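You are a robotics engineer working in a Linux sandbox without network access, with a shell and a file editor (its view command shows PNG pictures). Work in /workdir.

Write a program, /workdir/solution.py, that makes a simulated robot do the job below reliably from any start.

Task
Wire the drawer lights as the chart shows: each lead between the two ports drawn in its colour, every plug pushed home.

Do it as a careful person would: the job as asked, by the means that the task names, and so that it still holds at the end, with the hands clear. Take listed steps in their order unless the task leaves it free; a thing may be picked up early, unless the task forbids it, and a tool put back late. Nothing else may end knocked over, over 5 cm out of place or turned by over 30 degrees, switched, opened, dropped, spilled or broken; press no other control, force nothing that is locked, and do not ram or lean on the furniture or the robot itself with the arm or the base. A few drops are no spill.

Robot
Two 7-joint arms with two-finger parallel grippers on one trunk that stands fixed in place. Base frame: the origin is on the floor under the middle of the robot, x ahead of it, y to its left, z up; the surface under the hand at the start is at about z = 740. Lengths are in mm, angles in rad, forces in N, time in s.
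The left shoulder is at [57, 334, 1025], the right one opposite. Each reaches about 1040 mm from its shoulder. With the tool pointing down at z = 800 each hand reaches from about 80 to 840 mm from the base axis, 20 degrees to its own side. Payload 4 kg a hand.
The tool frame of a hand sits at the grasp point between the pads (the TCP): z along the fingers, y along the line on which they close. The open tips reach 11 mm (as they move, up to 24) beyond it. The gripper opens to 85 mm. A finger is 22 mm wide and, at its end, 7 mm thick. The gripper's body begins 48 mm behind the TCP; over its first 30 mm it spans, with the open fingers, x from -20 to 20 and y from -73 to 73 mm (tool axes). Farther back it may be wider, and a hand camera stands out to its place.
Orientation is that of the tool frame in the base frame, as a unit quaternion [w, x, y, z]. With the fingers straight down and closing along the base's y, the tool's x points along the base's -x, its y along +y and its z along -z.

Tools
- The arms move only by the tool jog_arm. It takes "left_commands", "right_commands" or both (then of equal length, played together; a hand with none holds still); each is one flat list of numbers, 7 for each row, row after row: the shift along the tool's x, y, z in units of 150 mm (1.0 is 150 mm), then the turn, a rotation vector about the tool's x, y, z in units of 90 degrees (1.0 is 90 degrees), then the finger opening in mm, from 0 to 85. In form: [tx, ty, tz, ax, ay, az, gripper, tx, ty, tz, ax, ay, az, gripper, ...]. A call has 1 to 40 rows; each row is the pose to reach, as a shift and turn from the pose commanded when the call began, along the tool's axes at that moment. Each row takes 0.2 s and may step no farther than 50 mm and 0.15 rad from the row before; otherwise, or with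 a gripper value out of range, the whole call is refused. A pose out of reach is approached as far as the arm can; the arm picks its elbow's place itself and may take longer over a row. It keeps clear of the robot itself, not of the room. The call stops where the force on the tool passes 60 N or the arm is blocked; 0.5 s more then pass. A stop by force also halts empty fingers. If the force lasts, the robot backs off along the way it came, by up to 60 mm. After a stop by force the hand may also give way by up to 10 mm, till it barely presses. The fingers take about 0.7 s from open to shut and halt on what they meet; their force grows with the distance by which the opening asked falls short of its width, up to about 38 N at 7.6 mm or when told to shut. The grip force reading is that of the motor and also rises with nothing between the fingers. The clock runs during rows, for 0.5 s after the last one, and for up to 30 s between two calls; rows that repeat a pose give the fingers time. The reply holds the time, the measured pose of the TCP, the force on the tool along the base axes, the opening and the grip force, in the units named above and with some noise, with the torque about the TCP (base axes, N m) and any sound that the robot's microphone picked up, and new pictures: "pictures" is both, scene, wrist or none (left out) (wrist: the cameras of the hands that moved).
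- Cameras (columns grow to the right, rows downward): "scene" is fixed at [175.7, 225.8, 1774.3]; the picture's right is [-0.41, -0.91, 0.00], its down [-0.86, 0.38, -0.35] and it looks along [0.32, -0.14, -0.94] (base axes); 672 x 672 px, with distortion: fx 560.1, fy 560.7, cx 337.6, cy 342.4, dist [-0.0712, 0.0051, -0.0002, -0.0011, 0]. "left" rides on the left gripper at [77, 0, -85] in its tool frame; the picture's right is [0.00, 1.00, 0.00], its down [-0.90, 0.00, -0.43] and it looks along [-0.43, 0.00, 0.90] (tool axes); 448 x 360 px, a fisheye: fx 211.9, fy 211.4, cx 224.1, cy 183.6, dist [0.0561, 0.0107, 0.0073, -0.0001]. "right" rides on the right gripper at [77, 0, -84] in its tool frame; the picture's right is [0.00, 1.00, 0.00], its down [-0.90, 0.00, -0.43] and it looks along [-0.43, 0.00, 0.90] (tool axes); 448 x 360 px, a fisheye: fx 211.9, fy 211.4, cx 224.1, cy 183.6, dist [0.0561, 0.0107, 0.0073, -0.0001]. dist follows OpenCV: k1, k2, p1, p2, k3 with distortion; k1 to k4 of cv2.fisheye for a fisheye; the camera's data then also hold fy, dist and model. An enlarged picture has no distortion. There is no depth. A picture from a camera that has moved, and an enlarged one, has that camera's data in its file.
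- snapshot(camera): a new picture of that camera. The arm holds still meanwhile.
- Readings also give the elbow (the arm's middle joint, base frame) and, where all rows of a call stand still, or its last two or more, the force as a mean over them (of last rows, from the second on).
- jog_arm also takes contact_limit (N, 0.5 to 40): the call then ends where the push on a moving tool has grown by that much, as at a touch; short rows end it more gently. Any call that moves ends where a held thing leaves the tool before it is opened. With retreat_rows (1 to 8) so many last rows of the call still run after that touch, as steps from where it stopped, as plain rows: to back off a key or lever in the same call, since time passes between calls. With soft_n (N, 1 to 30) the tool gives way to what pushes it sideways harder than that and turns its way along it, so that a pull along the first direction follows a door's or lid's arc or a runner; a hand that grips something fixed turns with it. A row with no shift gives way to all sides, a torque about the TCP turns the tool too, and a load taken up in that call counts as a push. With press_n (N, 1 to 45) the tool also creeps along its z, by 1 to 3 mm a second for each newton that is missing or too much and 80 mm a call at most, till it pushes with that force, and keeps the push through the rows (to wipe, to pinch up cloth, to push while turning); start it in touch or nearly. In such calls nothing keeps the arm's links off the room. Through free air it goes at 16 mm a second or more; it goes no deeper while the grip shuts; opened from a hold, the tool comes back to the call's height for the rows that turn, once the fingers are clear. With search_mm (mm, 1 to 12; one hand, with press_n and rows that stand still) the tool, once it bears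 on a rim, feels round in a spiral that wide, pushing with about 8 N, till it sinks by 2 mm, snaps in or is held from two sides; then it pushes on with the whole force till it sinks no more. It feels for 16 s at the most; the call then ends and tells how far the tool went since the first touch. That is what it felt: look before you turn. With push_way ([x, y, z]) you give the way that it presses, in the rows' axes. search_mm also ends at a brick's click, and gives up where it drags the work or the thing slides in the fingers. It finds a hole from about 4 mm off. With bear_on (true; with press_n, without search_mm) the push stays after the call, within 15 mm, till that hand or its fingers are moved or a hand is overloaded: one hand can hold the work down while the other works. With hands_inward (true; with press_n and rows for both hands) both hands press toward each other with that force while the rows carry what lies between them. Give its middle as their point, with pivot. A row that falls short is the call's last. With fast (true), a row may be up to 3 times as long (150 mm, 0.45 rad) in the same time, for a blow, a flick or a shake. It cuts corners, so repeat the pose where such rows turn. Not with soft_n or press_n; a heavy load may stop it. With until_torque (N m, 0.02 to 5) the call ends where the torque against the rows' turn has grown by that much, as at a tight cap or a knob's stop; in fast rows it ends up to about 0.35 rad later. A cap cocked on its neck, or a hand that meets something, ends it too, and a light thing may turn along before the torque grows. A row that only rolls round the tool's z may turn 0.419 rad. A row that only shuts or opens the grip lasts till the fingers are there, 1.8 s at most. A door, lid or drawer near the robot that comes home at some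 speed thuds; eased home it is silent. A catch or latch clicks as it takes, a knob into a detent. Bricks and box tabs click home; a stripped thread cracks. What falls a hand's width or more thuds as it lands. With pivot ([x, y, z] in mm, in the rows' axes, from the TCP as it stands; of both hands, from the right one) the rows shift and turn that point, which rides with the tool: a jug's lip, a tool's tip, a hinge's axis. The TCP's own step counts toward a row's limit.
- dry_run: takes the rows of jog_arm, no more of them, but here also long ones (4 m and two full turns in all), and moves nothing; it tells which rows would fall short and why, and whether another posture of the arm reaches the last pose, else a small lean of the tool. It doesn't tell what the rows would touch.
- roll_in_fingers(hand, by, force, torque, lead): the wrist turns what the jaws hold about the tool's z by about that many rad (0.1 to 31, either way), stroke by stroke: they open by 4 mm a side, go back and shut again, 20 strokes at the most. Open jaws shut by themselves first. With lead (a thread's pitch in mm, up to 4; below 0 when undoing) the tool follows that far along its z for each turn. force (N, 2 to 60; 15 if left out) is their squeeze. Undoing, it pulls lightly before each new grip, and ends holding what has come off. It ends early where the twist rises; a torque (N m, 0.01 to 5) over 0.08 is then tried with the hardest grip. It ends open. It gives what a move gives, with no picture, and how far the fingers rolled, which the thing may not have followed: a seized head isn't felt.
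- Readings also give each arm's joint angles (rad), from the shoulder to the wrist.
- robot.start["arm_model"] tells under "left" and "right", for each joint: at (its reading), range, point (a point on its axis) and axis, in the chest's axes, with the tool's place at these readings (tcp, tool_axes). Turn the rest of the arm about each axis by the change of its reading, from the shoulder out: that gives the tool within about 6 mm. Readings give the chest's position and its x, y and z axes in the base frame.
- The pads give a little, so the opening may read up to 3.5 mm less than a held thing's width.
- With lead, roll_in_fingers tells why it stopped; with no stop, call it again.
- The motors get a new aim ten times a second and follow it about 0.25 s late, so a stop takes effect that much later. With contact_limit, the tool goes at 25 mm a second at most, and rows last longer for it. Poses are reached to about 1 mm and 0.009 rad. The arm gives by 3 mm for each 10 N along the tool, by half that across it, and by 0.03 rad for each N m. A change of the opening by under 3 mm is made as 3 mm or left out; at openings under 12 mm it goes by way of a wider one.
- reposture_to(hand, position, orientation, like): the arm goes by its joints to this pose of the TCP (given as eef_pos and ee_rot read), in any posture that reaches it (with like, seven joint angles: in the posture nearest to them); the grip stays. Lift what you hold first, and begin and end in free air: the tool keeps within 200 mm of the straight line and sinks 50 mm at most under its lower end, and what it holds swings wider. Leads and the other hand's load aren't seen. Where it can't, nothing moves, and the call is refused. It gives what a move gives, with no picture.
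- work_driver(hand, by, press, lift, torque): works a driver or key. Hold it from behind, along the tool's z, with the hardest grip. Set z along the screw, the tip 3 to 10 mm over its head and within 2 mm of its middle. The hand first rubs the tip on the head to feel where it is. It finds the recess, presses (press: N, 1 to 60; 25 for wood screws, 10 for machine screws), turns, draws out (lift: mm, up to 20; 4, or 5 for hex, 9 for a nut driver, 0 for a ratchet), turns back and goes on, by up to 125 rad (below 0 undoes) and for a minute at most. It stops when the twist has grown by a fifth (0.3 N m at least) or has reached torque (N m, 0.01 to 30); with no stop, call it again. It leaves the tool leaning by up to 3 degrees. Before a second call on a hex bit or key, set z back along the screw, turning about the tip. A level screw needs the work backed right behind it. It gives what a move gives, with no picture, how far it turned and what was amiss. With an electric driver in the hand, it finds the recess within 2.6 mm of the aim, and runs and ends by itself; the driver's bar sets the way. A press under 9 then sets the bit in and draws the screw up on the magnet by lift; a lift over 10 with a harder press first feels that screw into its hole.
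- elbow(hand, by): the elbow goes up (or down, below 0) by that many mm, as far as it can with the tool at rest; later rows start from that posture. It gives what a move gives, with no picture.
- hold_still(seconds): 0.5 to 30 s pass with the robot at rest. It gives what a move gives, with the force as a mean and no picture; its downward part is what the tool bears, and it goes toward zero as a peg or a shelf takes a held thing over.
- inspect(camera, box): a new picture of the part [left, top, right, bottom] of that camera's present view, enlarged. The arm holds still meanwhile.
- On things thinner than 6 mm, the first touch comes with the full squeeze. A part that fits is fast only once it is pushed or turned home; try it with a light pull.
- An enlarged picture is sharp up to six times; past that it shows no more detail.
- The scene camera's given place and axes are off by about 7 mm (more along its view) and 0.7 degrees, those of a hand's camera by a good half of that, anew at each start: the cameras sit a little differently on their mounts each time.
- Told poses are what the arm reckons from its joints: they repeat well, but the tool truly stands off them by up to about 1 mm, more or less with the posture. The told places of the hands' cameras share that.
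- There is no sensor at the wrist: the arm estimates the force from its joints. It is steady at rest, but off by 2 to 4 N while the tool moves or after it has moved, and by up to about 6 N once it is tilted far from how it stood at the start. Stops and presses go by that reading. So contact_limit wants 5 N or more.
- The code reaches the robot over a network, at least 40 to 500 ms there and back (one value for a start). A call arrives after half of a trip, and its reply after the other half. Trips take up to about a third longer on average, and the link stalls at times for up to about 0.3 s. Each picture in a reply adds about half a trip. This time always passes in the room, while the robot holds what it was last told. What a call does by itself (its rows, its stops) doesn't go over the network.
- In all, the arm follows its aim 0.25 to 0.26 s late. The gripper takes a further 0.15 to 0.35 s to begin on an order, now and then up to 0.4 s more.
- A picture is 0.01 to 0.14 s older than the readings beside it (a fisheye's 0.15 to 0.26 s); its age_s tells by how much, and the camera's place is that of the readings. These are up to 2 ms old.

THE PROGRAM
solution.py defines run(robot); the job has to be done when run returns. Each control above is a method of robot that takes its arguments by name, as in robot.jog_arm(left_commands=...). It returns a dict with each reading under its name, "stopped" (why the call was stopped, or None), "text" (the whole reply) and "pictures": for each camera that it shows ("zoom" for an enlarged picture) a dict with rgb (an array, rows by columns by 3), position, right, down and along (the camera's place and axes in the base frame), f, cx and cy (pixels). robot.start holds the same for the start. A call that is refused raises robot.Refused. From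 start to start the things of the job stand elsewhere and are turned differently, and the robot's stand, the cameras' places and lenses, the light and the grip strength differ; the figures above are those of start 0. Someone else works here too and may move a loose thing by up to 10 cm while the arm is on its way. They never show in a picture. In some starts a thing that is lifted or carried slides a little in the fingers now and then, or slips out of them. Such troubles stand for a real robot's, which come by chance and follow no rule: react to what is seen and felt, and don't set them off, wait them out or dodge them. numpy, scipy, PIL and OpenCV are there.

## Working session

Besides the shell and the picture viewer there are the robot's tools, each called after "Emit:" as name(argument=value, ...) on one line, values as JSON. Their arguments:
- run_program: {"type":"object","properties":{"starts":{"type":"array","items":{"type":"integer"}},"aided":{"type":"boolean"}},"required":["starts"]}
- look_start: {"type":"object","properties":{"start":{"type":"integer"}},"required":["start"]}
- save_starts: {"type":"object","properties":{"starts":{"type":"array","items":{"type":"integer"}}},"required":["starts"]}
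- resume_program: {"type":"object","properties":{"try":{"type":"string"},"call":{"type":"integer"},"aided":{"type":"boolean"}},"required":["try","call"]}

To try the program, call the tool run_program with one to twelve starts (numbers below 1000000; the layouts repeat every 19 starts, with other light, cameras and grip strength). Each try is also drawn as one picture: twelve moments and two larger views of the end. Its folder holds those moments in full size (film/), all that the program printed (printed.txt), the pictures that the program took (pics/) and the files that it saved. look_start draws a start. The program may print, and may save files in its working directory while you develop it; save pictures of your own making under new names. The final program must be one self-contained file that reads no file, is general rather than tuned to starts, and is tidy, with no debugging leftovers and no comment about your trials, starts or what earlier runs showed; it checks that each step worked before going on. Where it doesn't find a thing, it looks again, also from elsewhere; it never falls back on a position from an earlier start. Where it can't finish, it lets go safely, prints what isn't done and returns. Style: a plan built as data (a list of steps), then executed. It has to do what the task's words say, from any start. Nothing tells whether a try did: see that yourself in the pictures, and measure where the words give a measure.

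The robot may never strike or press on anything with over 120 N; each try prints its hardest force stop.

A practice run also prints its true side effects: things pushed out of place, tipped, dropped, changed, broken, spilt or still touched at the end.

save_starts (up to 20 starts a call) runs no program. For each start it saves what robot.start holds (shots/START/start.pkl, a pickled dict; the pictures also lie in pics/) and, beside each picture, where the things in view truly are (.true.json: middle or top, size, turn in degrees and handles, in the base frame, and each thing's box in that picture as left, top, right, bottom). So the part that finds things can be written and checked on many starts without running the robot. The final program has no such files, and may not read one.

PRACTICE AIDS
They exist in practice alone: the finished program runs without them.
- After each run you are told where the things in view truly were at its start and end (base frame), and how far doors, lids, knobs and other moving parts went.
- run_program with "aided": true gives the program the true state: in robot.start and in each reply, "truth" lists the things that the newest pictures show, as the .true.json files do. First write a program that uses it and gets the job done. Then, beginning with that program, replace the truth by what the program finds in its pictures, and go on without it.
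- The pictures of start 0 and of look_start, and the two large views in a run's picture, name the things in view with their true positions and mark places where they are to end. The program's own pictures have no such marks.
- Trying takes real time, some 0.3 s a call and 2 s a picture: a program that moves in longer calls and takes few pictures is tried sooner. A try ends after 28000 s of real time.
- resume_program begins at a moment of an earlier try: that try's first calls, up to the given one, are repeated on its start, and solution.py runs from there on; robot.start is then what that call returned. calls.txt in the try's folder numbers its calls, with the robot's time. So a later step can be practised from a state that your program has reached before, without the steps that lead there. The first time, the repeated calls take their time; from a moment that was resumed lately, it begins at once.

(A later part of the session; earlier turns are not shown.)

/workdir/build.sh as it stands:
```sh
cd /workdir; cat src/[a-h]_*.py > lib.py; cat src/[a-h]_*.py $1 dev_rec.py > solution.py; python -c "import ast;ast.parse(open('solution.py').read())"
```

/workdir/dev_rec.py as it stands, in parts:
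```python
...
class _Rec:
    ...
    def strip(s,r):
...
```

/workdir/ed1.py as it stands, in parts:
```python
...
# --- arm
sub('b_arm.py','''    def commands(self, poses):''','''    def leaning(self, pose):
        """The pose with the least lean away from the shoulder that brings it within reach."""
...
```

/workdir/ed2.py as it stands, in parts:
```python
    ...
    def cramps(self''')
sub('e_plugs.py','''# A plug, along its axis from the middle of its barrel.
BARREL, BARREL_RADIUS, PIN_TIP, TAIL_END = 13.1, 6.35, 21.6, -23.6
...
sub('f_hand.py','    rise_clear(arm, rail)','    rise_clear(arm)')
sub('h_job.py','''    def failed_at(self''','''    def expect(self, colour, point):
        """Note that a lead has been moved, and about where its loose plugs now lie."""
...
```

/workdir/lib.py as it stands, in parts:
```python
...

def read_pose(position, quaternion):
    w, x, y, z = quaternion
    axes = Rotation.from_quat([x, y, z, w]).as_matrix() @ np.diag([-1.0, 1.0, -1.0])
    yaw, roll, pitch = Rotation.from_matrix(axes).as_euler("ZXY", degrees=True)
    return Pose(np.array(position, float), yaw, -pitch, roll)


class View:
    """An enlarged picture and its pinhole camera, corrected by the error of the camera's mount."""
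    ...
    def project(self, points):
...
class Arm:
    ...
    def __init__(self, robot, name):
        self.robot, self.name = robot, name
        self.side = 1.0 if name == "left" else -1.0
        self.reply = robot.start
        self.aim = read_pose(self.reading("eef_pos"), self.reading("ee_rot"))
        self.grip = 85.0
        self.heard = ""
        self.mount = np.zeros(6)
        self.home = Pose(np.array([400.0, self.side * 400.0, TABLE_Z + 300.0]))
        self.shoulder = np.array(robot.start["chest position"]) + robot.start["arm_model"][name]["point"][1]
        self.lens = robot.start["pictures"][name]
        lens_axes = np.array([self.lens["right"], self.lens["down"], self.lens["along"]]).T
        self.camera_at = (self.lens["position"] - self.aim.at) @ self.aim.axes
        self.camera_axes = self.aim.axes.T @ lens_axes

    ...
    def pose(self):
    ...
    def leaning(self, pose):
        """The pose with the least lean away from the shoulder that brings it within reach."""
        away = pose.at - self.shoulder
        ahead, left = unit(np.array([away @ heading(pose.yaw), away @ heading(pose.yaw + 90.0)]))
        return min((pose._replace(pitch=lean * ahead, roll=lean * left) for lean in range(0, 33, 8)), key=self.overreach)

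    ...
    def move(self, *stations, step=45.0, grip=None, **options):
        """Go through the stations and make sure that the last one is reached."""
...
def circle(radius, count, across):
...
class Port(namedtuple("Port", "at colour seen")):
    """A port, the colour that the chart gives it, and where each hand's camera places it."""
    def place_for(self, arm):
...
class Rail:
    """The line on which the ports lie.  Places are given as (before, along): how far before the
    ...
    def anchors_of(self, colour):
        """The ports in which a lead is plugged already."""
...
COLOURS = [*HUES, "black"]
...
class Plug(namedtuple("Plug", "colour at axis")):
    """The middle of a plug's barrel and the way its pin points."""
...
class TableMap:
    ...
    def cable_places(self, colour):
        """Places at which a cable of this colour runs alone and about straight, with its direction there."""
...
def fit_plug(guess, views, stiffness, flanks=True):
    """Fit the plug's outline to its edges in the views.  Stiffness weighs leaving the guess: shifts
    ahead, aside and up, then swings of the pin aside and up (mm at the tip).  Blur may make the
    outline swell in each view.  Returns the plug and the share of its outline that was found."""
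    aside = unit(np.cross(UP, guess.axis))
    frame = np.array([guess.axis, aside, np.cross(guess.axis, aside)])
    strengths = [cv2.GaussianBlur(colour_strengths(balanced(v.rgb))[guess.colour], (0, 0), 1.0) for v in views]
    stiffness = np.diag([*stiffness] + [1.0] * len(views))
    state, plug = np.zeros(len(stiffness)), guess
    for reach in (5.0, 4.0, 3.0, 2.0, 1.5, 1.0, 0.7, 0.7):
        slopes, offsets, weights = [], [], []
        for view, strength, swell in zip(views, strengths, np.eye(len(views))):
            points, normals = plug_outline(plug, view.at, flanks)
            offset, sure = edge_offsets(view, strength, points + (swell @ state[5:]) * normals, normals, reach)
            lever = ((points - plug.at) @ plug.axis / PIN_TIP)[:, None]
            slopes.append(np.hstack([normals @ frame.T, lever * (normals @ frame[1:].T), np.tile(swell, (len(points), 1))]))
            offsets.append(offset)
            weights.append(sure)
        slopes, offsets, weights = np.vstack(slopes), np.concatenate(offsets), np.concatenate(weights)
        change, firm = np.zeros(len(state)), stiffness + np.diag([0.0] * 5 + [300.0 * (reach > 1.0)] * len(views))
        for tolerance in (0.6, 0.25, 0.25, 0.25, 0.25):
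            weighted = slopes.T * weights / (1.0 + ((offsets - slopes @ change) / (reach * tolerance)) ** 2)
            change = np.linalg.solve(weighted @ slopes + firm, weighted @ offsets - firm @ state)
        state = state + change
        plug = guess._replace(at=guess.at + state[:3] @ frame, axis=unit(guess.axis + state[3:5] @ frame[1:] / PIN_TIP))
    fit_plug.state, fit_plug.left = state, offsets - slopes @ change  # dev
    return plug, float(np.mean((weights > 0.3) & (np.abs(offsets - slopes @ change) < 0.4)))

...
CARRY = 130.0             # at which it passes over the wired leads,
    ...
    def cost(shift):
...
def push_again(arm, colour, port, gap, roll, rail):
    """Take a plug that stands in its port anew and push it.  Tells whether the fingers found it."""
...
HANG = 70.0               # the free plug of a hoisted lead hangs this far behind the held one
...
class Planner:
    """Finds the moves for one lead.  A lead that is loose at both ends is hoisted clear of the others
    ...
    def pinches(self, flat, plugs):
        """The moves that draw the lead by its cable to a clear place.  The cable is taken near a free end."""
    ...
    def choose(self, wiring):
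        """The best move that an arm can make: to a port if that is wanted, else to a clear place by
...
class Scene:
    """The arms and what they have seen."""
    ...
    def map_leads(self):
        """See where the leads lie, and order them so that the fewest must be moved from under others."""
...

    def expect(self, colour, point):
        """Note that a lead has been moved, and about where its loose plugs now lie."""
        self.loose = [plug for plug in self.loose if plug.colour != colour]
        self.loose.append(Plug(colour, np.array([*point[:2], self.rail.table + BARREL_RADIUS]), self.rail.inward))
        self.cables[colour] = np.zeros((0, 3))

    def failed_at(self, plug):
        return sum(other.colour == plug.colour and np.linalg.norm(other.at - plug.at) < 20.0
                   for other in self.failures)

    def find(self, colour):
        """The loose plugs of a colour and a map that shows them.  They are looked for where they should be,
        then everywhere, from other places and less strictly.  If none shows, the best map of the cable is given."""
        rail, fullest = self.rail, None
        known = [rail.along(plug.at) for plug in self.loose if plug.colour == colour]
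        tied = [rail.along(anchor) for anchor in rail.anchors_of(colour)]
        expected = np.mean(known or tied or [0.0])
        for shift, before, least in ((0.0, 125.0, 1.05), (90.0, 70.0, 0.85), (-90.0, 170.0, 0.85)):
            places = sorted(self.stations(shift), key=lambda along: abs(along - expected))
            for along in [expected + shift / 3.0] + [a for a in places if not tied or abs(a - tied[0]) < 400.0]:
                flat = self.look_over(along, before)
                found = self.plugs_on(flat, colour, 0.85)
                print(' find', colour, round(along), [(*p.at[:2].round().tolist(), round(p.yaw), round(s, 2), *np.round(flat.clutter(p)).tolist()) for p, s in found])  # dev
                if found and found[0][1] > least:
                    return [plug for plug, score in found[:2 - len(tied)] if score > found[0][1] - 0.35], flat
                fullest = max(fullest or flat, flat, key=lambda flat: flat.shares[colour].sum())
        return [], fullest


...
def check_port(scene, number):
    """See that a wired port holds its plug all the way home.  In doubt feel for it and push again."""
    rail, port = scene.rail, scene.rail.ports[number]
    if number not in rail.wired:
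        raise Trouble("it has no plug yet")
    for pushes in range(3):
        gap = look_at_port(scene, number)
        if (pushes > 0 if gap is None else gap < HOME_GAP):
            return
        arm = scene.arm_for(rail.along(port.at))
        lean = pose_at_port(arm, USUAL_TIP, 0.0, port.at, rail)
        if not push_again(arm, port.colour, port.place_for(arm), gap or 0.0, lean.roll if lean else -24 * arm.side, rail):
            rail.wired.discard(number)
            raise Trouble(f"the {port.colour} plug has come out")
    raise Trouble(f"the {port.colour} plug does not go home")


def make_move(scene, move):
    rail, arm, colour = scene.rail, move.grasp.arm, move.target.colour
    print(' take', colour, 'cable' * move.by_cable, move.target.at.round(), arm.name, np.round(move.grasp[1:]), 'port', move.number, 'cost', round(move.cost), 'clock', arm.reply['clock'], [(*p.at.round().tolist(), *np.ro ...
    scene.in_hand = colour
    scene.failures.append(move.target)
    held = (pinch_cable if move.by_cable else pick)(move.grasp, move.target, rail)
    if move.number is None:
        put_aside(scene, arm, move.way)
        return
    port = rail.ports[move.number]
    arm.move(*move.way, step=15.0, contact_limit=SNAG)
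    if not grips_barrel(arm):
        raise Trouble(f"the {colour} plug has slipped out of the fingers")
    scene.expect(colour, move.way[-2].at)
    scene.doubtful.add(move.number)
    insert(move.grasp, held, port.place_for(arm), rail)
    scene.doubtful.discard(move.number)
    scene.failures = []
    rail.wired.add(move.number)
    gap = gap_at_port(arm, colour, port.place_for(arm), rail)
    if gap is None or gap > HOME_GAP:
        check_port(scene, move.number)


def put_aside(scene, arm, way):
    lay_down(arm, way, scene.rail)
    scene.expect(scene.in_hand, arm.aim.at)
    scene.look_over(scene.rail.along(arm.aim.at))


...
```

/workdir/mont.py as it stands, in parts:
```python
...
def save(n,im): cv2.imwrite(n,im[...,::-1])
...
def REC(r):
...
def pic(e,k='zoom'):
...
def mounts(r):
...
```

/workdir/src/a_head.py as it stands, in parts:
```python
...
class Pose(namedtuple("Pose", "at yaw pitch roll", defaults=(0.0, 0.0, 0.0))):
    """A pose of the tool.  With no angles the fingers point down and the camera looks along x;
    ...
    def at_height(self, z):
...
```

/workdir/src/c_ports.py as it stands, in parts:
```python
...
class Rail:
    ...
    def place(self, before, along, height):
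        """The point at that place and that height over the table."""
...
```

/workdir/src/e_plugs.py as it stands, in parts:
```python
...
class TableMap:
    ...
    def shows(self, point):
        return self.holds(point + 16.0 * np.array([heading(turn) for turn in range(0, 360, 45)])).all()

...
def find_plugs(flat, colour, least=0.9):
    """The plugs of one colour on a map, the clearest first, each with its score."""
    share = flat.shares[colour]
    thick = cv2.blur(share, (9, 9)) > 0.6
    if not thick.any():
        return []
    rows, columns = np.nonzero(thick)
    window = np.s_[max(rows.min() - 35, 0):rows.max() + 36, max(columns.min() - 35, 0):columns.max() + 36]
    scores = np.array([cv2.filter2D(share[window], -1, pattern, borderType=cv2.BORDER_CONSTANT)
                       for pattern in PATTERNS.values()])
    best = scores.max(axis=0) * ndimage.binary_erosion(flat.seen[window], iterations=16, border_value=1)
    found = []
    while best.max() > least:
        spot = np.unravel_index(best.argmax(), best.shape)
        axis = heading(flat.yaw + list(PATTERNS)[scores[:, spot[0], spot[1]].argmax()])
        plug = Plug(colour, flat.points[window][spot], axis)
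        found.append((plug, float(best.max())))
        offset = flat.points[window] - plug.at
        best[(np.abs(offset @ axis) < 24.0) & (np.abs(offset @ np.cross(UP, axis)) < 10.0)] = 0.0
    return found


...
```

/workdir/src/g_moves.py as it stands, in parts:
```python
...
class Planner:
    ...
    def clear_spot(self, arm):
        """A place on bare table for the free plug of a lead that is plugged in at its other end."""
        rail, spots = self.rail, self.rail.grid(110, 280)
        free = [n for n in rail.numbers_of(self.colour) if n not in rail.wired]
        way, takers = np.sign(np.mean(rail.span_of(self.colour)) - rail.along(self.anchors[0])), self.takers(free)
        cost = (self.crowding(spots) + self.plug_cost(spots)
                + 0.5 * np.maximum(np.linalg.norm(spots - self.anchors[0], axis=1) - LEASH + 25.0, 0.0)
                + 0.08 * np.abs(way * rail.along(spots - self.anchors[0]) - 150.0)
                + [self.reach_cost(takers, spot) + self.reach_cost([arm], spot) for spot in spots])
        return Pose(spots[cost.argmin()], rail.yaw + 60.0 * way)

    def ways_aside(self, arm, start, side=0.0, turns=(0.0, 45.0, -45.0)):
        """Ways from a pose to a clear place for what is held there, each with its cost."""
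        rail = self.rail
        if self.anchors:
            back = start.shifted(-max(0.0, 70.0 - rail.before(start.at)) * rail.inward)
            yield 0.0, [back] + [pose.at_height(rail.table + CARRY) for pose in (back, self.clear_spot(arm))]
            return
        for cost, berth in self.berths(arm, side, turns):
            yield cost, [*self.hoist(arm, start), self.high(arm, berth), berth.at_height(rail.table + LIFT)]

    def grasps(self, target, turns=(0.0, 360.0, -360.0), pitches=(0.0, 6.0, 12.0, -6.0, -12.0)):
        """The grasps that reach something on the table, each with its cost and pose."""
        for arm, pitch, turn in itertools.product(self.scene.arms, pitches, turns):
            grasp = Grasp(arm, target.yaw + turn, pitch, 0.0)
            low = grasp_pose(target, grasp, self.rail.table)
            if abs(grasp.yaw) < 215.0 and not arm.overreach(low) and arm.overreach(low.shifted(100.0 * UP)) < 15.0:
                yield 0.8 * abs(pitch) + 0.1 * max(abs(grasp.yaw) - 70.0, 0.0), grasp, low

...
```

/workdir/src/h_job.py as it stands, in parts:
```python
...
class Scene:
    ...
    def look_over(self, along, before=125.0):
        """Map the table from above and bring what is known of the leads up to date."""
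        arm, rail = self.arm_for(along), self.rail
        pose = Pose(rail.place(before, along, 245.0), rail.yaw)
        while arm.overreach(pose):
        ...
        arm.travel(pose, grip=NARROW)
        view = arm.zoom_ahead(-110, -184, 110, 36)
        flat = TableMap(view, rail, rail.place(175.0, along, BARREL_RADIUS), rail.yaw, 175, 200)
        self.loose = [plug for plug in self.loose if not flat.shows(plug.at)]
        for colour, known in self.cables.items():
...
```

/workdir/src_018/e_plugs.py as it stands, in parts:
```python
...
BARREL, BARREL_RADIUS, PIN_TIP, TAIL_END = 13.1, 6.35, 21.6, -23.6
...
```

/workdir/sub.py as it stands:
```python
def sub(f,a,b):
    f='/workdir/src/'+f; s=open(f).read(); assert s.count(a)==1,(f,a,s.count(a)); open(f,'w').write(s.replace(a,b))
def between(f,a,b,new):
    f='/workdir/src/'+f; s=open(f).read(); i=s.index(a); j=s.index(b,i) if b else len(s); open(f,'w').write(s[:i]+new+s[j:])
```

```bash
cd /workdir && cat > ed3.py <<'E'
from sub import *
between('h_job.py','    def expect(self','    def failed_at(self','''    def expect(self, colour, points):
        """Note that a lead has been moved, and about where a loose plug of it now lies."""
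        self.loose = [plug for plug in self.loose if plug.colour != colour]
        self.loose += [Plug(colour, np.array([*point[:2], self.rail.table]), self.rail.inward) for point in points]
        self.cables[colour] = np.zeros((0, 3))

''')
sub('h_job.py','scene.expect(colour, move.way[-2].at)','scene.expect(colour, [] if rail.anchors_of(colour) else [move.way[-2].at - HANG * rail.inward])')
sub('h_job.py','scene.expect(scene.in_hand, arm.aim.at)','scene.expect(scene.in_hand, [arm.aim.at])')
sub('h_job.py','found[:2 - len(tied)] if score > found[0][1] - 0.35]','found[:3] if score > found[0][1] - 0.3]')
sub('h_job.py','''        if not push_again(arm, port.colour, port.place_for(arm), gap or 0.0, lean.roll if lean else -24 * arm.side, rail):''','''        roll = lean.roll if lean else -24.0 * arm.side
        if not push_again(arm, port.colour, port.place_for(arm), gap or 0.0, roll, rail):''')
sub('b_arm.py','''        return min((pose._replace(pitch=lean * ahead, roll=lean * left) for lean in range(0, 33, 8)), key=self.overreach)''','''        poses = [pose._replace(pitch=lean * ahead, roll=lean * left) for lean in range(0, 33, 8)]
        return min(poses, key=self.overreach)''')
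sub('e_plugs.py','''            slopes.append(np.hstack([normals @ frame.T, lever * (normals @ frame[1:].T), np.tile(swell, (len(points), 1))]))''','''            swelling = np.tile(swell, (len(points), 1))
            slopes.append(np.hstack([normals @ frame.T, lever * (normals @ frame[1:].T), swelling]))''')
E
python ed3.py; sh build.sh; python lint.py
cat > t9.py <<'E'
from lib import *
from mont import *
import time,types,re,sys
R='018_start6'
L=REC(R); M=mounts(R)
txt=open(f'runs/{R}/dev.txt').read()
a=int(re.search(r'\[(\d+)\] STEP finding the leads',txt).group(1)); b=int(re.search(r'\[(\d+)\] loose',txt).group(1))
st=L[0][2]; st=dict(st); st['pictures']={k:dict(p,rgb=cv2.imdecode(p['rgb'],1)) for k,p in st['pictures'].items()}
robot=types.SimpleNamespace(start=st,Refused=Exception)
job=Scene(robot)
ys=np.array([525,450,405,325,280,202,135,65,23,-19,-61,-103,-175,-242])-150
holes=[np.array([555.,y,774.]) for y in ys]
job.rail=rail=Rail(holes)
rail.ports=[Port(h,c,{}) for h,c in zip(holes,'orange orange red red yellow blue green yellow blue green purple black purple black'.split())]
ins=[i for i in range(a,b+1) if L[i][0]=='inspect']
for arm in job.arms:
    arm.mount=M[arm.name]; arm.can_reach=lambda *a:True; arm.park=lambda:None
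    def travel(pose,**k): globals()['Y']=pose.at[1]
    arm.travel=travel
    def z(*x):
        i=min(ins,key=lambda i:abs(pic(L[i])['position'][1]-Y)); return View(pic(L[i]),M[L[i][1]['camera']])
    arm.zoom_ahead=z
t=time.time(); job.map_leads(); print(time.time()-t)
def show(m): print(round(m.cost),m.target.at.round(),m.grasp.arm.name,m.grasp[1:],m.number,[(*p.at.round().tolist(),*np.round(p[1:]).tolist()) for p in m.way])
for c in job.order:
    t=time.time(); show(Planner(job,c).choose(True)); t1=time.time(); show(Planner(job,c).choose(False)); t2=time.time()
    P=Planner(job,c); plugs,flat=job.find(c); ms=sorted(P.pinches(flat,plugs),key=lambda m:m.cost); show(ms[0]); print(c,t1-t,t2-t1,time.time()-t2)
    if c=='purple':
        v=flat.view; im=cv2.resize(v.rgb,None,fx=2,fy=2)
        for cc in COLOURS:
          for p in flat.cable_places(cc):
            q=(2*v.project(np.array([p.at-4*p.axis,p.at+4*p.axis]))+.5).astype(int); cv2.line(im,tuple(q[0]),tuple(q[1]),(255,255,255),1)
        cv2.circle(im,tuple((2*v.project(ms[0].target.at)).astype(int)),9,(255,0,0),1); save('v/a.png',im)
rail.wired={13}
for w in (True,False): show(Planner(job,'black').choose(w))
E
python t9.py
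```

```text
undefined []
unused ['_', '__init__']
long []
loose [('red', 406.0, 323.0, -10), ('red', 398.0, 279.0, -10), ('orange', 506.0, 70.0, 10), ('orange', 495.0, 115.0, 10), ('blue', 479.0, 234.0, -10), ('blue', 486.0, 279.0, -10), ('yellow', 423.0, -85.0, -20), ('yellow', 403.0, -139.0, -20), ('purple', 347.0, 12.0, 40), ('purple', 381.0, -40.0, 30), ('black', 411.0, -183.0, -30), ('green', 502.0, -327.0, 0), ('green', 504.0, -373.0, 0)] ('red', 'orange', 'purple', 'yellow', 'blue', 'black', 'green')
1.6309478282928467
 find red 301 [(406.0, 323.0, -10, 1.35, 0.0, 70.0), (400.0, 278.0, -10, 1.35, 0.0, 219.0)]
8 [406. 323. 746.] left (-10.000000000000004, 0.0, -0.0) 2 [(403.0, 323.0, 870.0, -10.0, 0.0, 0.0), (403.0, 323.0, 1190.0, -10.0, 0.0, 0.0), (375.0, 110.0, 1190.0, -0.0, 0.0, -0.0), (375.0, 110.0, 1060.0, -0.0, 0.0, -0.0), (504.0, 255.0, 870.0, -0.0, 0.0, -0.0)]
 find red 300 [(400.0, 277.0, -10, 1.35, 0.0, 218.0), (406.0, 323.0, -10, 1.35, 0.0, 57.0)]
10 [406. 323. 746.] left (-10.000000000000004, 0.0, 0.0) None [(403.0, 324.0, 870.0, -10.0, 0.0, 0.0), (403.0, 324.0, 1190.0, -10.0, 0.0, 0.0), (475.0, 438.0, 1190.0, -0.0, 0.0, 0.0), (475.0, 438.0, 820.0, -0.0, 0.0, 0.0)]
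 find red 300 [(400.0, 277.0, -10, 1.35, 0.0, 218.0), (406.0, 323.0, -10, 1.35, 0.0, 57.0)]
17 [341. 333. 746.] left (-11.695541381835938, 0.0, 0.0) None [(344.0, 333.0, 870.0, -12.0, 0.0, 0.0), (344.0, 333.0, 1190.0, -12.0, 0.0, 0.0), (433.0, 178.0, 1190.0, -12.0, 0.0, -0.0), (433.0, 178.0, 820.0, -12.0, 0.0, 0.0)]
red 0.4542555809020996 0.6980986595153809 1.2520318031311035
 find orange 92 [(507.0, 70.0, 10, 1.34, 0.0, 69.0), (495.0, 114.0, 10, 1.34, 0.0, 34.0), (483.0, 67.0, 180, 0.87, 0.0, 31.0), (471.0, 111.0, 180, 0.85, 0.0, 14.0)]
3 [495. 114. 746.] left (9.999999999999991, 0.0, -0.0) 0 [(492.0, 114.0, 870.0, 10.0, 0.0, 0.0), (425.0, 114.0, 1190.0, 10.0, 0.0, -0.0), (390.0, 215.0, 1190.0, -0.0, 0.0, -0.0), (390.0, 215.0, 1060.0, -0.0, 0.0, -0.0), (504.0, 375.0, 870.0, -0.0, 0.0, -0.0)]
 find orange 92 [(507.0, 70.0, 10, 1.34, 0.0, 69.0), (495.0, 114.0, 10, 1.34, 0.0, 34.0), (483.0, 67.0, 180, 0.87, 0.0, 31.0), (471.0, 111.0, 180, 0.85, 0.0, 14.0)]
6 [495. 114. 746.] left (9.999999999999991, 0.0, 0.0) None [(492.0, 114.0, 870.0, 10.0, 0.0, 0.0), (425.0, 114.0, 1190.0, 10.0, 0.0, -0.0), (475.0, 458.0, 1190.0, -0.0, 0.0, 0.0), (475.0, 458.0, 820.0, -0.0, 0.0, 0.0)]
 find orange 92 [(507.0, 70.0, 10, 1.34, 0.0, 69.0), (495.0, 114.0, 10, 1.34, 0.0, 34.0), (483.0, 67.0, 180, 0.87, 0.0, 31.0), (471.0, 111.0, 180, 0.85, 0.0, 14.0)]
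9 [453. 104. 746.] left (13.495056152343736, 0.0, 0.0) None [(450.0, 103.0, 870.0, 13.0, 0.0, 0.0), (425.0, 103.0, 1190.0, 13.0, 0.0, -0.0), (475.0, 398.0, 1190.0, 13.0, 0.0, 0.0), (475.0, 398.0, 820.0, 13.0, 0.0, 0.0)]
orange 0.814178466796875 1.1881611347198486 3.454692840576172
 find purple -14 []
 find purple -130 [(347.0, 12.0, 40, 1.35, 0.0, 42.0), (381.0, -40.0, 30, 1.34, 0.0, 31.0)]
6 [381. -40. 746.] right (29.999999999999993, 0.0, 0.0) 12 [(378.0, -41.0, 870.0, 30.0, 0.0, 0.0), (378.0, -41.0, 1190.0, 30.0, 0.0, 0.0), (360.0, -225.0, 1190.0, -0.0, 0.0, 0.0), (360.0, -225.0, 1060.0, -0.0, 0.0, 0.0), (504.0, -325.0, 870.0, -0.0, 0.0, 0.0)]
 find purple -14 []
 find purple -130 [(347.0, 12.0, 40, 1.35, 0.0, 42.0), (381.0, -40.0, 30, 1.34, 0.0, 31.0)]
8 [347.  12. 746.] right (39.99999999999999, 0.0, 0.0) None [(345.0, 10.0, 870.0, 40.0, 0.0, 0.0), (345.0, 10.0, 1190.0, 40.0, 0.0, 0.0), (433.0, -442.0, 1190.0, -0.0, 0.0, -0.0), (433.0, -442.0, 820.0, -0.0, 0.0, 0.0)]
 find purple -14 []
 find purple -130 [(347.0, 12.0, 40, 1.35, 0.0, 42.0), (381.0, -40.0, 30, 1.34, 0.0, 31.0)]
5 [325.  -8. 746.] right (41.11263275146483, 0.0, 0.0) None [(323.0, -10.0, 870.0, 41.0, 0.0, 0.0), (323.0, -10.0, 1190.0, 41.0, 0.0, 0.0), (475.0, -262.0, 1190.0, 41.0, 0.0, 0.0), (475.0, -262.0, 820.0, 41.0, 0.0, 0.0)]
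purple 1.0710957050323486 1.3979697227478027 2.8537166118621826
 find yellow -112 [(423.0, -85.0, -20, 1.35, 0.0, 13.0), (403.0, -139.0, -20, 1.34, 0.0, 31.0)]
5 [423. -85. 746.] right (-19.999999999999993, 0.0, 0.0) 4 [(420.0, -84.0, 870.0, -20.0, 0.0, 0.0), (420.0, -84.0, 1190.0, -20.0, 0.0, 0.0), (495.0, -75.0, 1190.0, -0.0, 0.0, 0.0), (495.0, -75.0, 1060.0, -0.0, 0.0, 0.0), (504.0, 130.0, 870.0, -0.0, 0.0, 0.0)]
 find yellow -112 [(423.0, -85.0, -20, 1.35, 0.0, 13.0), (403.0, -139.0, -20, 1.34, 0.0, 31.0)]
11 [423. -85. 746.] right (-19.999999999999993, 0.0, 0.0) None [(420.0, -84.0, 870.0, -20.0, 0.0, 0.0), (420.0, -84.0, 1190.0, -20.0, 0.0, 0.0), (433.0, -442.0, 1190.0, -0.0, 0.0, -0.0), (433.0, -442.0, 820.0, -0.0, 0.0, 0.0)]
 find yellow -112 [(423.0, -85.0, -20, 1.35, 0.0, 13.0), (403.0, -139.0, -20, 1.34, 0.0, 31.0)]
17 [ 365. -124.  746.] left (-24.152923583984375, 0.0, 0.0) None [(368.0, -125.0, 870.0, -24.0, 0.0, 0.0), (368.0, -125.0, 1190.0, -24.0, 7.0, -4.0), (475.0, 438.0, 1190.0, -24.0, 0.0, 0.0), (475.0, 438.0, 820.0, -24.0, 0.0, 0.0)]
yellow 0.79422926902771 1.077014446258545 3.3517544269561768
 find blue 256 [(479.0, 234.0, -10, 1.35, 0.0, 75.0), (487.0, 279.0, -10, 1.35, 0.0, 61.0)]
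16 [487. 279. 746.] left (-10.000000000000004, 0.0, -0.0) 5 [(484.0, 279.0, 870.0, -10.0, 0.0, 0.0), (425.0, 279.0, 1190.0, -10.0, 0.0, 0.0), (345.0, 12.0, 1190.0, -0.0, 0.0, -0.0), (345.0, 12.0, 1060.0, -0.0, 0.0, -0.0), (504.0, 52.0, 870.0, -0.0, 0.0, -0.0)]
 find blue 256 [(487.0, 279.0, -10, 1.35, 0.0, 48.0), (480.0, 233.0, -10, 1.35, 0.0, 82.0)]
18 [480. 233. 746.] left (-10.000000000000004, 0.0, 0.0) None [(477.0, 234.0, 870.0, -10.0, 0.0, 0.0), (425.0, 234.0, 1190.0, -10.0, 0.0, -0.0), (475.0, 438.0, 1190.0, -0.0, 0.0, 0.0), (475.0, 438.0, 820.0, -0.0, 0.0, 0.0)]
 find blue 256 [(487.0, 279.0, -10, 1.35, 0.0, 48.0), (480.0, 233.0, -10, 1.35, 0.0, 82.0)]
26 [437. 287. 746.] left (-12.324974060058594, 0.0, 0.0) None [(440.0, 287.0, 870.0, -12.0, 0.0, 0.0), (425.0, 287.0, 1190.0, -12.0, 0.0, 0.0), (475.0, 438.0, 1190.0, -12.0, 0.0, 0.0), (475.0, 438.0, 820.0, -12.0, 0.0, 0.0)]
blue 0.5588064193725586 0.7840518951416016 1.7956361770629883
 find black -201 [(411.0, -183.0, -30, 1.2, 0.0, 4.0), (383.0, -219.0, -40, 1.16, 0.0, 17.0), (507.0, -319.0, 0, 0.92, 102.0, 369.0), (362.0, -206.0, 170, 0.9, 0.0, 41.0), (511.0, -363.0, 0, 0.87, 58.0, 266.0), (389.0, -172.0, 160, 0.85, 0.0, 7.0)]
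0 [ 411. -183.  746.] right (-30.00000000000003, 0.0, 0.0) 11 [(408.0, -181.0, 870.0, -30.0, 0.0, 0.0), (408.0, -181.0, 1190.0, -30.0, 0.0, 0.0), (405.0, -428.0, 1190.0, -0.0, 0.0, -0.0), (405.0, -428.0, 1060.0, -0.0, 0.0, -0.0), (504.0, -253.0, 870.0, -0.0, 0.0, 0.0)]
 find black -201 [(411.0, -183.0, -30, 1.2, 0.0, 4.0), (383.0, -219.0, -40, 1.16, 0.0, 17.0), (507.0, -319.0, 0, 0.92, 102.0, 369.0), (362.0, -206.0, 170, 0.9, 0.0, 41.0), (511.0, -363.0, 0, 0.87, 58.0, 266.0), (389.0, -172.0, 160, 0.85, 0.0, 7.0)]
3 [ 411. -183.  746.] right (-30.00000000000003, 0.0, 0.0) None [(408.0, -181.0, 870.0, -30.0, 0.0, 0.0), (408.0, -181.0, 1190.0, -30.0, 0.0, 0.0), (433.0, -442.0, 1190.0, -0.0, 0.0, -0.0), (433.0, -442.0, 820.0, -0.0, 0.0, 0.0)]
 find black -201 [(411.0, -183.0, -30, 1.2, 0.0, 4.0), (383.0, -219.0, -40, 1.16, 0.0, 17.0), (507.0, -319.0, 0, 0.92, 102.0, 369.0), (362.0, -206.0, 170, 0.9, 0.0, 41.0), (511.0, -363.0, 0, 0.87, 58.0, 266.0), (389.0, -172.0, 160, 0.85, 0.0, 7.0)]
10 [ 378. -165.  746.] right (-34.9052619934082, 0.0, 0.0) None [(380.0, -166.0, 870.0, -35.0, 0.0, 0.0), (380.0, -166.0, 1190.0, -35.0, 0.0, 0.0), (433.0, -442.0, 1190.0, -35.0, 0.0, -0.0), (433.0, -442.0, 820.0, -35.0, 0.0, 0.0)]
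black 1.028090000152588 1.500028133392334 3.630593776702881
 find green -350 [(503.0, -373.0, 0, 1.35, 0.0, 38.0), (502.0, -327.0, 0, 1.35, 0.0, 61.0)]
21 [ 502. -327.  746.] right (-7.915368089615375e-15, 0.0, 0.0) 6 [(499.0, -327.0, 870.0, -0.0, 0.0, 0.0), (425.0, -327.0, 1190.0, -0.0, 0.0, 0.0), (390.0, -175.0, 1190.0, -0.0, 0.0, 0.0), (390.0, -175.0, 1060.0, -0.0, 0.0, 0.0), (504.0, -15.0, 870.0, -0.0, 0.0, 0.0)]
 find green -350 [(503.0, -373.0, 0, 1.35, 0.0, 38.0), (502.0, -327.0, 0, 1.35, 0.0, 61.0)]
12 [ 503. -373.  746.] right (-7.915368089615375e-15, 0.0, 0.0) None [(500.0, -373.0, 870.0, -0.0, 0.0, 0.0), (425.0, -373.0, 1190.0, -0.0, 0.0, -0.0), (433.0, -502.0, 1190.0, -0.0, 0.0, -0.0), (433.0, -502.0, 820.0, -0.0, 0.0, 0.0)]
 find green -350 [(503.0, -373.0, 0, 1.35, 0.0, 38.0), (502.0, -327.0, 0, 1.35, 0.0, 61.0)]
17 [ 469. -374.  746.] right (1.8675842285156106, 0.0, 0.0) None [(466.0, -374.0, 870.0, 2.0, 0.0, 0.0), (425.0, -374.0, 1190.0, 2.0, 0.0, -0.0), (475.0, -462.0, 1190.0, 2.0, 0.0, -0.0), (475.0, -462.0, 820.0, 2.0, 0.0, 0.0)]
green 0.35738420486450195 0.47423386573791504 1.6518261432647705
 find black -202 [(411.0, -183.0, -30, 1.2, 0.0, 3.0), (383.0, -218.0, -40, 1.17, 0.0, 20.0), (508.0, -318.0, 0, 0.92, 78.0, 355.0), (361.0, -206.0, 170, 0.89, 0.0, 36.0), (512.0, -363.0, 0, 0.86, 59.0, 258.0), (389.0, -172.0, 160, 0.85, 0.0, 6.0)]
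-1 [ 411. -183.  746.] right (-30.00000000000003, 0.0, 0.0) 11 [(408.0, -181.0, 870.0, -30.0, 0.0, 0.0), (504.0, -253.0, 870.0, -0.0, 0.0, 0.0)]
 find black -200 [(411.0, -183.0, -30, 1.21, 0.0, 4.0), (383.0, -218.0, -40, 1.17, 0.0, 16.0), (507.0, -318.0, 0, 0.91, 94.0, 368.0), (361.0, -205.0, 160, 0.88, 0.0, 14.0), (507.0, -361.0, 10, 0.86, 64.0, 292.0), (389.0, -171.0, 160, 0.85, 0.0, 8.0)]
0 [ 411. -183.  746.] left (-30.00000000000003, 0.0, 0.0) None [(408.0, -182.0, 765.0, -30.0, 0.0, 0.0), (408.0, -182.0, 870.0, -30.0, 0.0, 0.0), (319.0, -282.0, 870.0, 60.0, 0.0, 0.0)]
```

View /workdir/v/a.png

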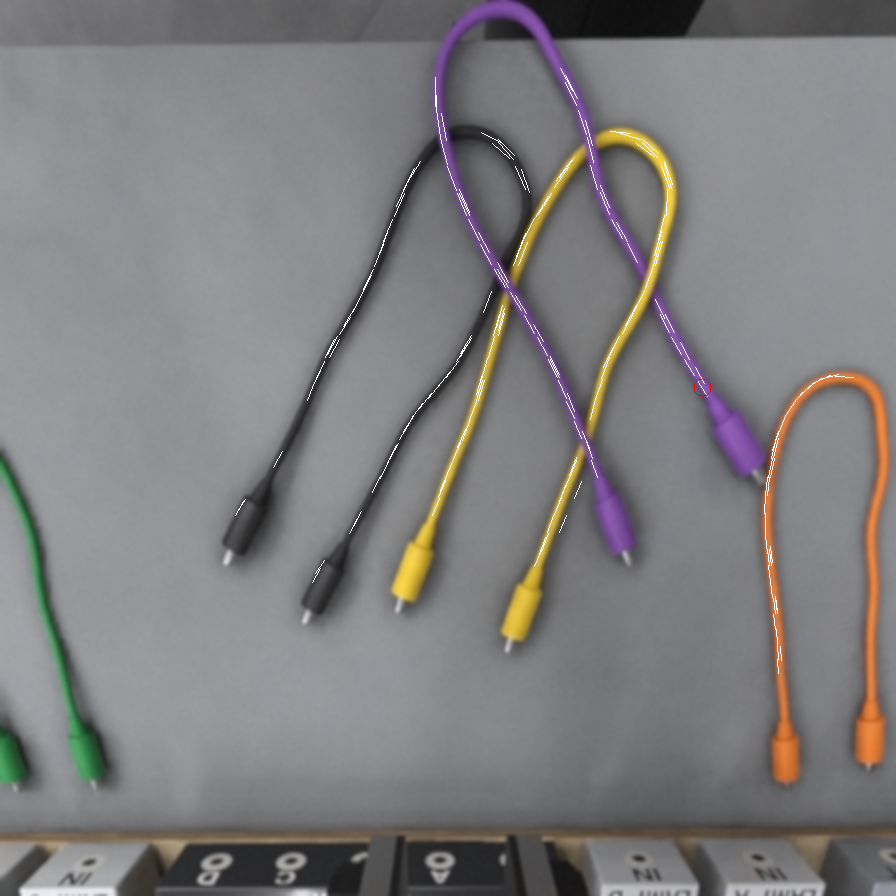

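```bash
cd /workdir && cat > ed4.py <<'E'
from sub import *
sub('e_plugs.py','point + 16.0 * np.array','point + 24.0 * np.array')
sub('e_plugs.py','best[(np.abs(offset @ axis) < 24.0) &','best[(np.abs(offset @ axis + 6.0) < 30.0) &')
sub('h_job.py','rail.place(175.0, along, BARREL_RADIUS), rail.yaw, 175, 200)','rail.place(175.0, along, BARREL_RADIUS), rail.yaw, 190, 200)')
sub('h_job.py','found[0][1] - 0.3]','found[0][1] - 0.25]')
sub('g_moves.py','''        return Pose(spots[cost.argmin()], rail.yaw + 60.0 * way)''','''        return cost.min(), Pose(spots[cost.argmin()], rail.yaw + 60.0 * way)''')
sub('g_moves.py','''            yield 0.0, [back] + [pose.at_height(rail.table + CARRY) for pose in (back, self.clear_spot(arm))]''','''            cost, spot = self.clear_spot(arm)
            yield cost, [back] + [pose.at_height(rail.table + CARRY) for pose in (back, spot)]''')
sub('g_moves.py','''that is plugged in at its other end."""''','''that is plugged in, and its cost."""''')
sub('g_moves.py','''                yield 0.8 * abs(pitch) + 0.1 * max(abs(grasp.yaw) - 70.0, 0.0), grasp, low''','''                yield 0.8 * abs(pitch) + 0.1 * max(abs(grasp.yaw) - 70.0, 0.0) - 0.005 * arm.side * low.at[1], grasp, low''')
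sub('g_moves.py','''                yield 0.8 * abs(pitch) + 0.1 * max(abs(grasp.yaw) - 70.0, 0.0) - 0.005 * arm.side * low.at[1], grasp, low''','''                twist = max(abs(grasp.yaw) - 70.0, 0.0)
                yield 0.8 * abs(pitch) + 0.1 * twist - 0.005 * arm.side * low.at[1], grasp, low''')
E
python ed4.py; sh build.sh; python lint.py; python t9.py | grep -v find | cut -c1-150 | tail -4
```

```text
undefined []
unused ['_', '__init__']
long []
15 [ 470. -374.  746.] right (1.8765106201171733, 0.0, 0.0) None [(467.0, -374.0, 870.0, 2.0, 0.0, 0.0), (425.0, -374.0, 1190.0, 2.0, 0.0, -0.0), (475
green 0.3670327663421631 0.4884788990020752 1.7226204872131348
-2 [ 411. -183.  746.] right (-30.00000000000003, 0.0, 0.0) 11 [(408.0, -181.0, 870.0, -30.0, 0.0, 0.0), (504.0, -253.0, 870.0, -0.0, 0.0, 0.0)]
3 [ 411. -183.  746.] right (-30.00000000000003, 0.0, 0.0) None [(408.0, -182.0, 765.0, -30.0, 0.0, 0.0), (408.0, -182.0, 870.0, -30.0, 0.0, 0.0), (31
```

Emit:
run_program(starts=[6,7], aided=true)

```text
start 6: the program ran to its end; ended at 1418 s after 699 calls; force stops 0; side effects: none; picture: runs/021_start6/film.png
truly, at the start (base frame, mm): orange lead middle [395.0, 66.0, 743.0]; orange plug middle [493.0, 114.0, 746.0], turned -76.0 degrees; orange plug middle [505.0, 70.0, 746.0], turned -76.0 degrees; red lead middle [296.0, 316.0, 744.0]; red plug middle [406.0, 323.0, 746.0], turned -99.0 degrees; red plug middle [399.0, 278.0, 747.0], turned -99.0 degrees; yellow lead middle [311.0, -74.0, 744.0]; yellow plug middle [422.0, -84.0, 746.0], turned -108.0 degrees; yellow plug middle [401.0, -139.0, 746.0], turned -113.0 degrees; blue lead middle [376.0, 273.0, 743.0]; blue plug middle [485.0, 279.0, 746.0], turned -99.0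 degrees; blue plug middle [478.0, 233.0, 746.0], turned -99.0 degrees; green lead middle [394.0, -354.0, 743.0]; green plug middle [500.0, -327.0, 746.0], turned -88.0 degrees; green plug middle [502.0, -373.0, 746.0], turned -88.0 degrees; purple lead middle [274.0, -73.0, 746.0]
truly, at the end (base frame, mm): orange lead middle [438.0, 339.0, 756.0]; orange plug middle [542.0, 375.0, 774.0], turned -90.0 degrees; orange plug middle [542.0, 300.0, 774.0], turned -90.0 degrees; red lead middle [437.0, 213.0, 756.0]; red plug middle [542.0, 255.0, 774.0], turned -90.0 degrees; red plug middle [542.0, 175.0, 774.0], turned -90.0 degrees; yellow lead middle [451.0, 22.0, 755.0]; yellow plug middle [542.0, 130.0, 774.0], turned -89.0 degrees; yellow plug middle [541.0, -85.0, 774.0], turned -91.0 degrees; blue lead middle [445.0, -36.0, 755.0]; blue plug middle [541.0, 52.0, 774.0], turned -90.0 degrees; blue plug middle [542.0, -127.0, 774.0], turned -90.0 degrees; green lead middle [442.0, -93.0, 755.0]; green plug middle [541.0, -15.0, 774.0], turned -90.0 degrees; green plug middle [542.0, -169.0, 774.0], turned -90.0 degrees; purple lead middle [440.0, -268.0, 754.0]
All leads are wired.

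start 7: the program ran to its end; ended at 1463 s after 736 calls; force stops 0; side effects: none; picture: runs/021_start7/film.png
truly, at the start (base frame, mm): orange lead middle [400.0, 241.0, 743.0]; orange plug middle [506.0, 260.0, 746.0], turned -88.0 degrees; orange plug middle [508.0, 214.0, 746.0], turned -88.0 degrees; red lead middle [303.0, 451.0, 743.0]; red plug middle [346.0, 550.0, 746.0], turned -39.0 degrees; red plug middle [392.0, 521.0, 746.0], turned -41.0 degrees; yellow lead middle [305.0, -1.0, 743.0]; yellow plug middle [412.0, 24.0, 746.0], turned -89.0 degrees; yellow plug middle [413.0, -22.0, 746.0], turned -89.0 degrees; blue lead middle [318.0, 381.0, 744.0]; blue plug middle [421.0, 328.0, 746.0], turned -124.0 degrees; blue plug middle [390.0, 314.0, 746.0], turned -114.0 degrees; green lead middle [402.0, -258.0, 743.0]; green plug middle [494.0, -200.0, 746.0], turned -70.0 degrees; green plug middle [510.0, -243.0, 746.0], turned -70.0 degrees; purple lead middle [339.0, 161.0, 743.0]
truly, at the end (base frame, mm): orange lead middle [438.0, 494.0, 756.0]; orange plug middle [542.0, 525.0, 774.0], turned -90.0 degrees; orange plug middle [542.0, 450.0, 774.0], turned -90.0 degrees; red lead middle [438.0, 369.0, 754.0]; red plug middle [541.0, 405.0, 774.0], turned -90.0 degrees; red plug middle [542.0, 325.0, 774.0], turned -90.0 degrees; yellow lead middle [452.0, 172.0, 755.0]; yellow plug middle [542.0, 280.0, 774.0], turned -90.0 degrees; yellow plug middle [542.0, 65.0, 774.0], turned -91.0 degrees; blue lead middle [445.0, 115.0, 758.0]; blue plug middle [541.0, 23.0, 775.0], turned 89.0 degrees; blue plug middle [542.0, 202.0, 774.0], turned 91.0 degrees; green lead middle [442.0, 59.0, 757.0]; green plug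 middle [542.0, 135.0, 774.0], turned -90.0 degrees; green plug middle [542.0, -19.0, 774.0], turned -90.0 degrees; purple lead middle [439.0, -118.0, 757.0]
All leads are wired.
```

```bash
cd /workdir; cat > tr.py <<'E'
import sys,re,glob,collections
tot=collections.Counter()
for d in sorted(glob.glob(f'runs/{sys.argv[1]}_start*'),key=lambda s:int(s.split('start')[1])):
    c=collections.Counter(); ev=[]
    for l in open(d+'/dev.txt'):
        m=re.match(r'\[(\d+)\] (the first|the second|making room|port \d+|finding|reading|clearing|readying)(.*?): (.*)',l)
        if m:
            t=re.sub(r'\[.*','',m.group(4)); t=re.sub(r'\b(orange|red|yellow|blue|green|purple|black|left|right)\b','X',t); t=re.sub(r'\d+','N',t)
            c[t.strip()[:60]]+=1; ev.append('   '+l.strip()[:150])
        if 'hole off' in l: c['(aim)']+=1
        if ' take ' in l:
            c['(take)']+=1
            if 'port None' in l: c['(aside)']+=1
            if ' cable ' in l: c['(pinch)']+=1
    print(d.split('/')[1],'takes',c['(take)'],'aside',c['(aside)'],'pinch',c['(pinch)'],'aims',c['(aim)'],'troubles',sum(v for k,v in c.items() if k[0]!='('),open(d+'/printed.txt').read().strip()[-90:]); tot+=c
    if len(sys.argv)>2: print('\n'.join(ev[:int(sys.argv[2])]))
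for k,v in tot.most_common(): print(v,k)
E
python tr.py 021 20; grep -E "take|find |laid|STEP mak" runs/021_start7/dev.txt | cut -c1-170
```

```text
021_start6 takes 17 aside 2 pinch 0 aims 14 troubles 1 All leads are wired.
   [555] the second black plug: the black plug does not lie as it seemed
021_start7 takes 17 aside 2 pinch 0 aims 14 troubles 1 All leads are wired.
   [481] the first blue plug: the blue plug has shifted in the fingers
34 (take)
28 (aim)
4 (aside)
1 the X plug does not lie as it seemed
1 the X plug has shifted in the fingers
[110] STEP making room for the orange lead
[117]  find red 537 [(391.0, 522.0, 50, 1.35, 0.0, 32.0), (346.0, 551.0, 50, 1.35, 0.0, 52.0)]
[118]  take red  [391. 522. 746.] left [50.  0.  0.] port None cost 5 clock 166.2 [(389.0, 519.0, 1189.0, 50.0, 0.0, -0.0), (454.0, 589.0, 1189.0, -0.0, 0.0, 0.0), (454.0
[137]   laid down [454. 588. 768.] 0 meant [454. 589. 819.]
[148]  find orange 238 [(510.0, 214.0, 0, 1.35, 0.0, 52.0), (508.0, 260.0, 0, 1.35, 0.0, 37.0)]
[149]  take orange  [508. 260. 746.] left [-0.  0. -0.] port 0 cost 2 clock 244.3 [(425.0, 260.0, 1189.0, -0.0, 0.0, -0.0), (390.0, 365.0, 1189.0, -0.0, 0.0, 0.0), (390.0
[183]  find orange 366 [(326.0, 366.0, -100, 1.35, 0.0, 10.0)]
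[184]  take orange  [326. 366. 746.] left [-100.    0.   -0.] port 1 cost 0 clock 326.4 [(504.0, 450.0, 869.0, -0.0, 0.0, -0.0)]
[209] STEP making room for the black lead
[216]  find green -220 [(494.0, -199.0, 20, 1.35, 0.0, 65.0), (511.0, -242.0, 20, 1.34, 0.0, 63.0)]
[217]  take green  [ 494. -199.  746.] right [20.  0.  0.] port None cost 13 clock 382.8 [(424.0, -200.0, 1189.0, 20.0, 0.0, 0.0), (453.0, -311.0, 1189.0, -0.0, 0.0, 0.0)
[235]   laid down [ 452. -311.  768.] 0 meant [ 453. -311.  819.]
[247]  find black 180 []
[250]  find black 264 []
[253]  find black 22 [(469.0, -82.0, 20, 1.15, 0.0, 51.0), (488.0, -125.0, 20, 1.11, 0.0, 97.0)]
[255]  take black  [469. -82. 746.] right [20.  0.  0.] port 11 cost 6 clock 460.2 [(424.0, -83.0, 1189.0, 20.0, 0.0, 0.0), (464.0, -247.0, 1189.0, -0.0, 0.0, 0.0), (464.
[287]  find black -247 [(399.0, -246.0, -70, 1.13, 0.0, 2.0), (446.0, -298.0, 170, 0.86, 57.0, 286.0)]
[288]  take black  [ 399. -246.  746.] right [-70.   0.   0.] port 13 cost -2 clock 554.4 [(503.0, -241.0, 869.0, -0.0, 0.0, 0.0)]
[318] STEP making room for the purple lead
[325]  find purple 183 [(440.0, 205.0, 10, 1.35, 0.0, 54.0), (450.0, 160.0, 10, 1.34, 0.0, 60.0)]
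[327]  take purple  [440. 205. 746.] right [10.  0.  0.] port 10 cost 7 clock 609.0 [(425.0, 205.0, 1189.0, 10.0, 17.0, 17.0), (389.0, -221.0, 1189.0, -0.0, 0.0, 0.0), (3
[361]  find purple -220 [(328.0, -223.0, -100, 1.34, 0.0, 23.0)]
[362]  take purple  [ 328. -223.  746.] right [-100.    0.    0.] port 12 cost 3 clock 708.8 [(503.0, -174.0, 869.0, -0.0, 0.0, 0.0)]
[390] STEP making room for the yellow lead
[397]  find yellow 2 [(412.0, -22.0, 0, 1.35, 0.0, 30.0), (412.0, 24.0, 0, 1.35, 0.0, 23.0)]
[398]  take yellow  [412.  24. 746.] left [-0.  0. -0.] port 4 cost 1 clock 768.9 [(409.0, 24.0, 1189.0, -0.0, 0.0, -0.0), (404.0, 105.0, 1189.0, -0.0, 0.0, -0.0), (404.0
[429]  find yellow 106 [(341.0, 103.0, -100, 1.34, 0.0, 16.0)]
[430]  take yellow  [341. 103. 746.] left [-100.    0.   -0.] port 7 cost 4 clock 845.6 [(503.0, 65.0, 869.0, -0.0, 0.0, -0.0)]
[458] STEP making room for the blue lead
[464]  find blue 338 [(404.0, 335.0, -60, 1.24, 0.0, 220.0), (385.0, 337.0, -90, 1.19, 0.0, 270.0), (381.0, 386.0, 110, 0.89, 0.0, 1.0)]
[465]  take blue  [404. 335. 746.] left [-60.   0.  -0.] port 5 cost 18 clock 903.2 [(402.0, 338.0, 1189.0, -60.0, 0.0, 0.0), (389.0, 42.0, 1189.0, -0.0, 0.0, -0.0), (389
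[485]   laid down [433.   8. 768.] 0 meant [432.   9. 819.]
[493]  find blue 39 [(394.0, 72.0, 20, 1.35, 0.0, 28.0), (418.0, 5.0, 10, 1.31, 0.0, 76.0)]
[494]  take blue  [394.  72. 746.] left [20.  0. -0.] port 5 cost 2 clock 989.3 [(392.0, 71.0, 1189.0, 20.0, 0.0, -0.0), (389.0, 42.0, 1189.0, -0.0, 0.0, -0.0), (389.0, 4
[526]  find blue 43 [(326.0, 35.0, -90, 1.34, 0.0, 3.0)]
[527]  take blue  [326.  35. 746.] left [-90.   0.  -0.] port 8 cost 2 clock 1065.6 [(503.0, 23.0, 869.0, -0.0, 0.0, -0.0)]
[557] STEP making room for the red lead
[563]  find red 614 [(448.0, 638.0, 10, 1.32, 0.0, 100.0), (457.0, 587.0, 20, 1.32, 0.0, 108.0)]
[564]  take red  [448. 638. 746.] left [10.  0. -0.] port 2 cost 5 clock 1127.0 [(425.0, 637.0, 1189.0, 10.0, 0.0, 0.0), (390.0, 246.0, 1189.0, -0.0, 0.0, -0.0), (390.0, 
[596]  find red 246 [(334.0, 243.0, -90, 1.33, 0.0, 5.0)]
[597]  take red  [334. 243. 746.] left [-90.   0.  -0.] port 3 cost 0 clock 1215.8 [(504.0, 325.0, 869.0, -0.0, 0.0, -0.0)]
[625] STEP making room for the green lead
[632]  find green -339 [(447.0, -369.0, -20, 1.34, 0.0, 62.0), (459.0, -310.0, -10, 1.31, 0.0, 70.0)]
[633]  take green  [ 459. -310.  746.] right [-10.   0.   0.] port 6 cost 7 clock 1275.7 [(424.0, -309.0, 1189.0, -10.0, 0.0, 0.0), (389.0, -25.0, 1189.0, -0.0, 0.0, 0.0)
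[662]  find green -24 [(329.0, -32.0, -100, 1.34, 0.0, 4.0)]
[663]  take green  [329. -32. 746.] right [-100.    0.    0.] port 9 cost 3 clock 1358.2 [(503.0, -19.0, 869.0, -0.0, 0.0, 0.0)]
```

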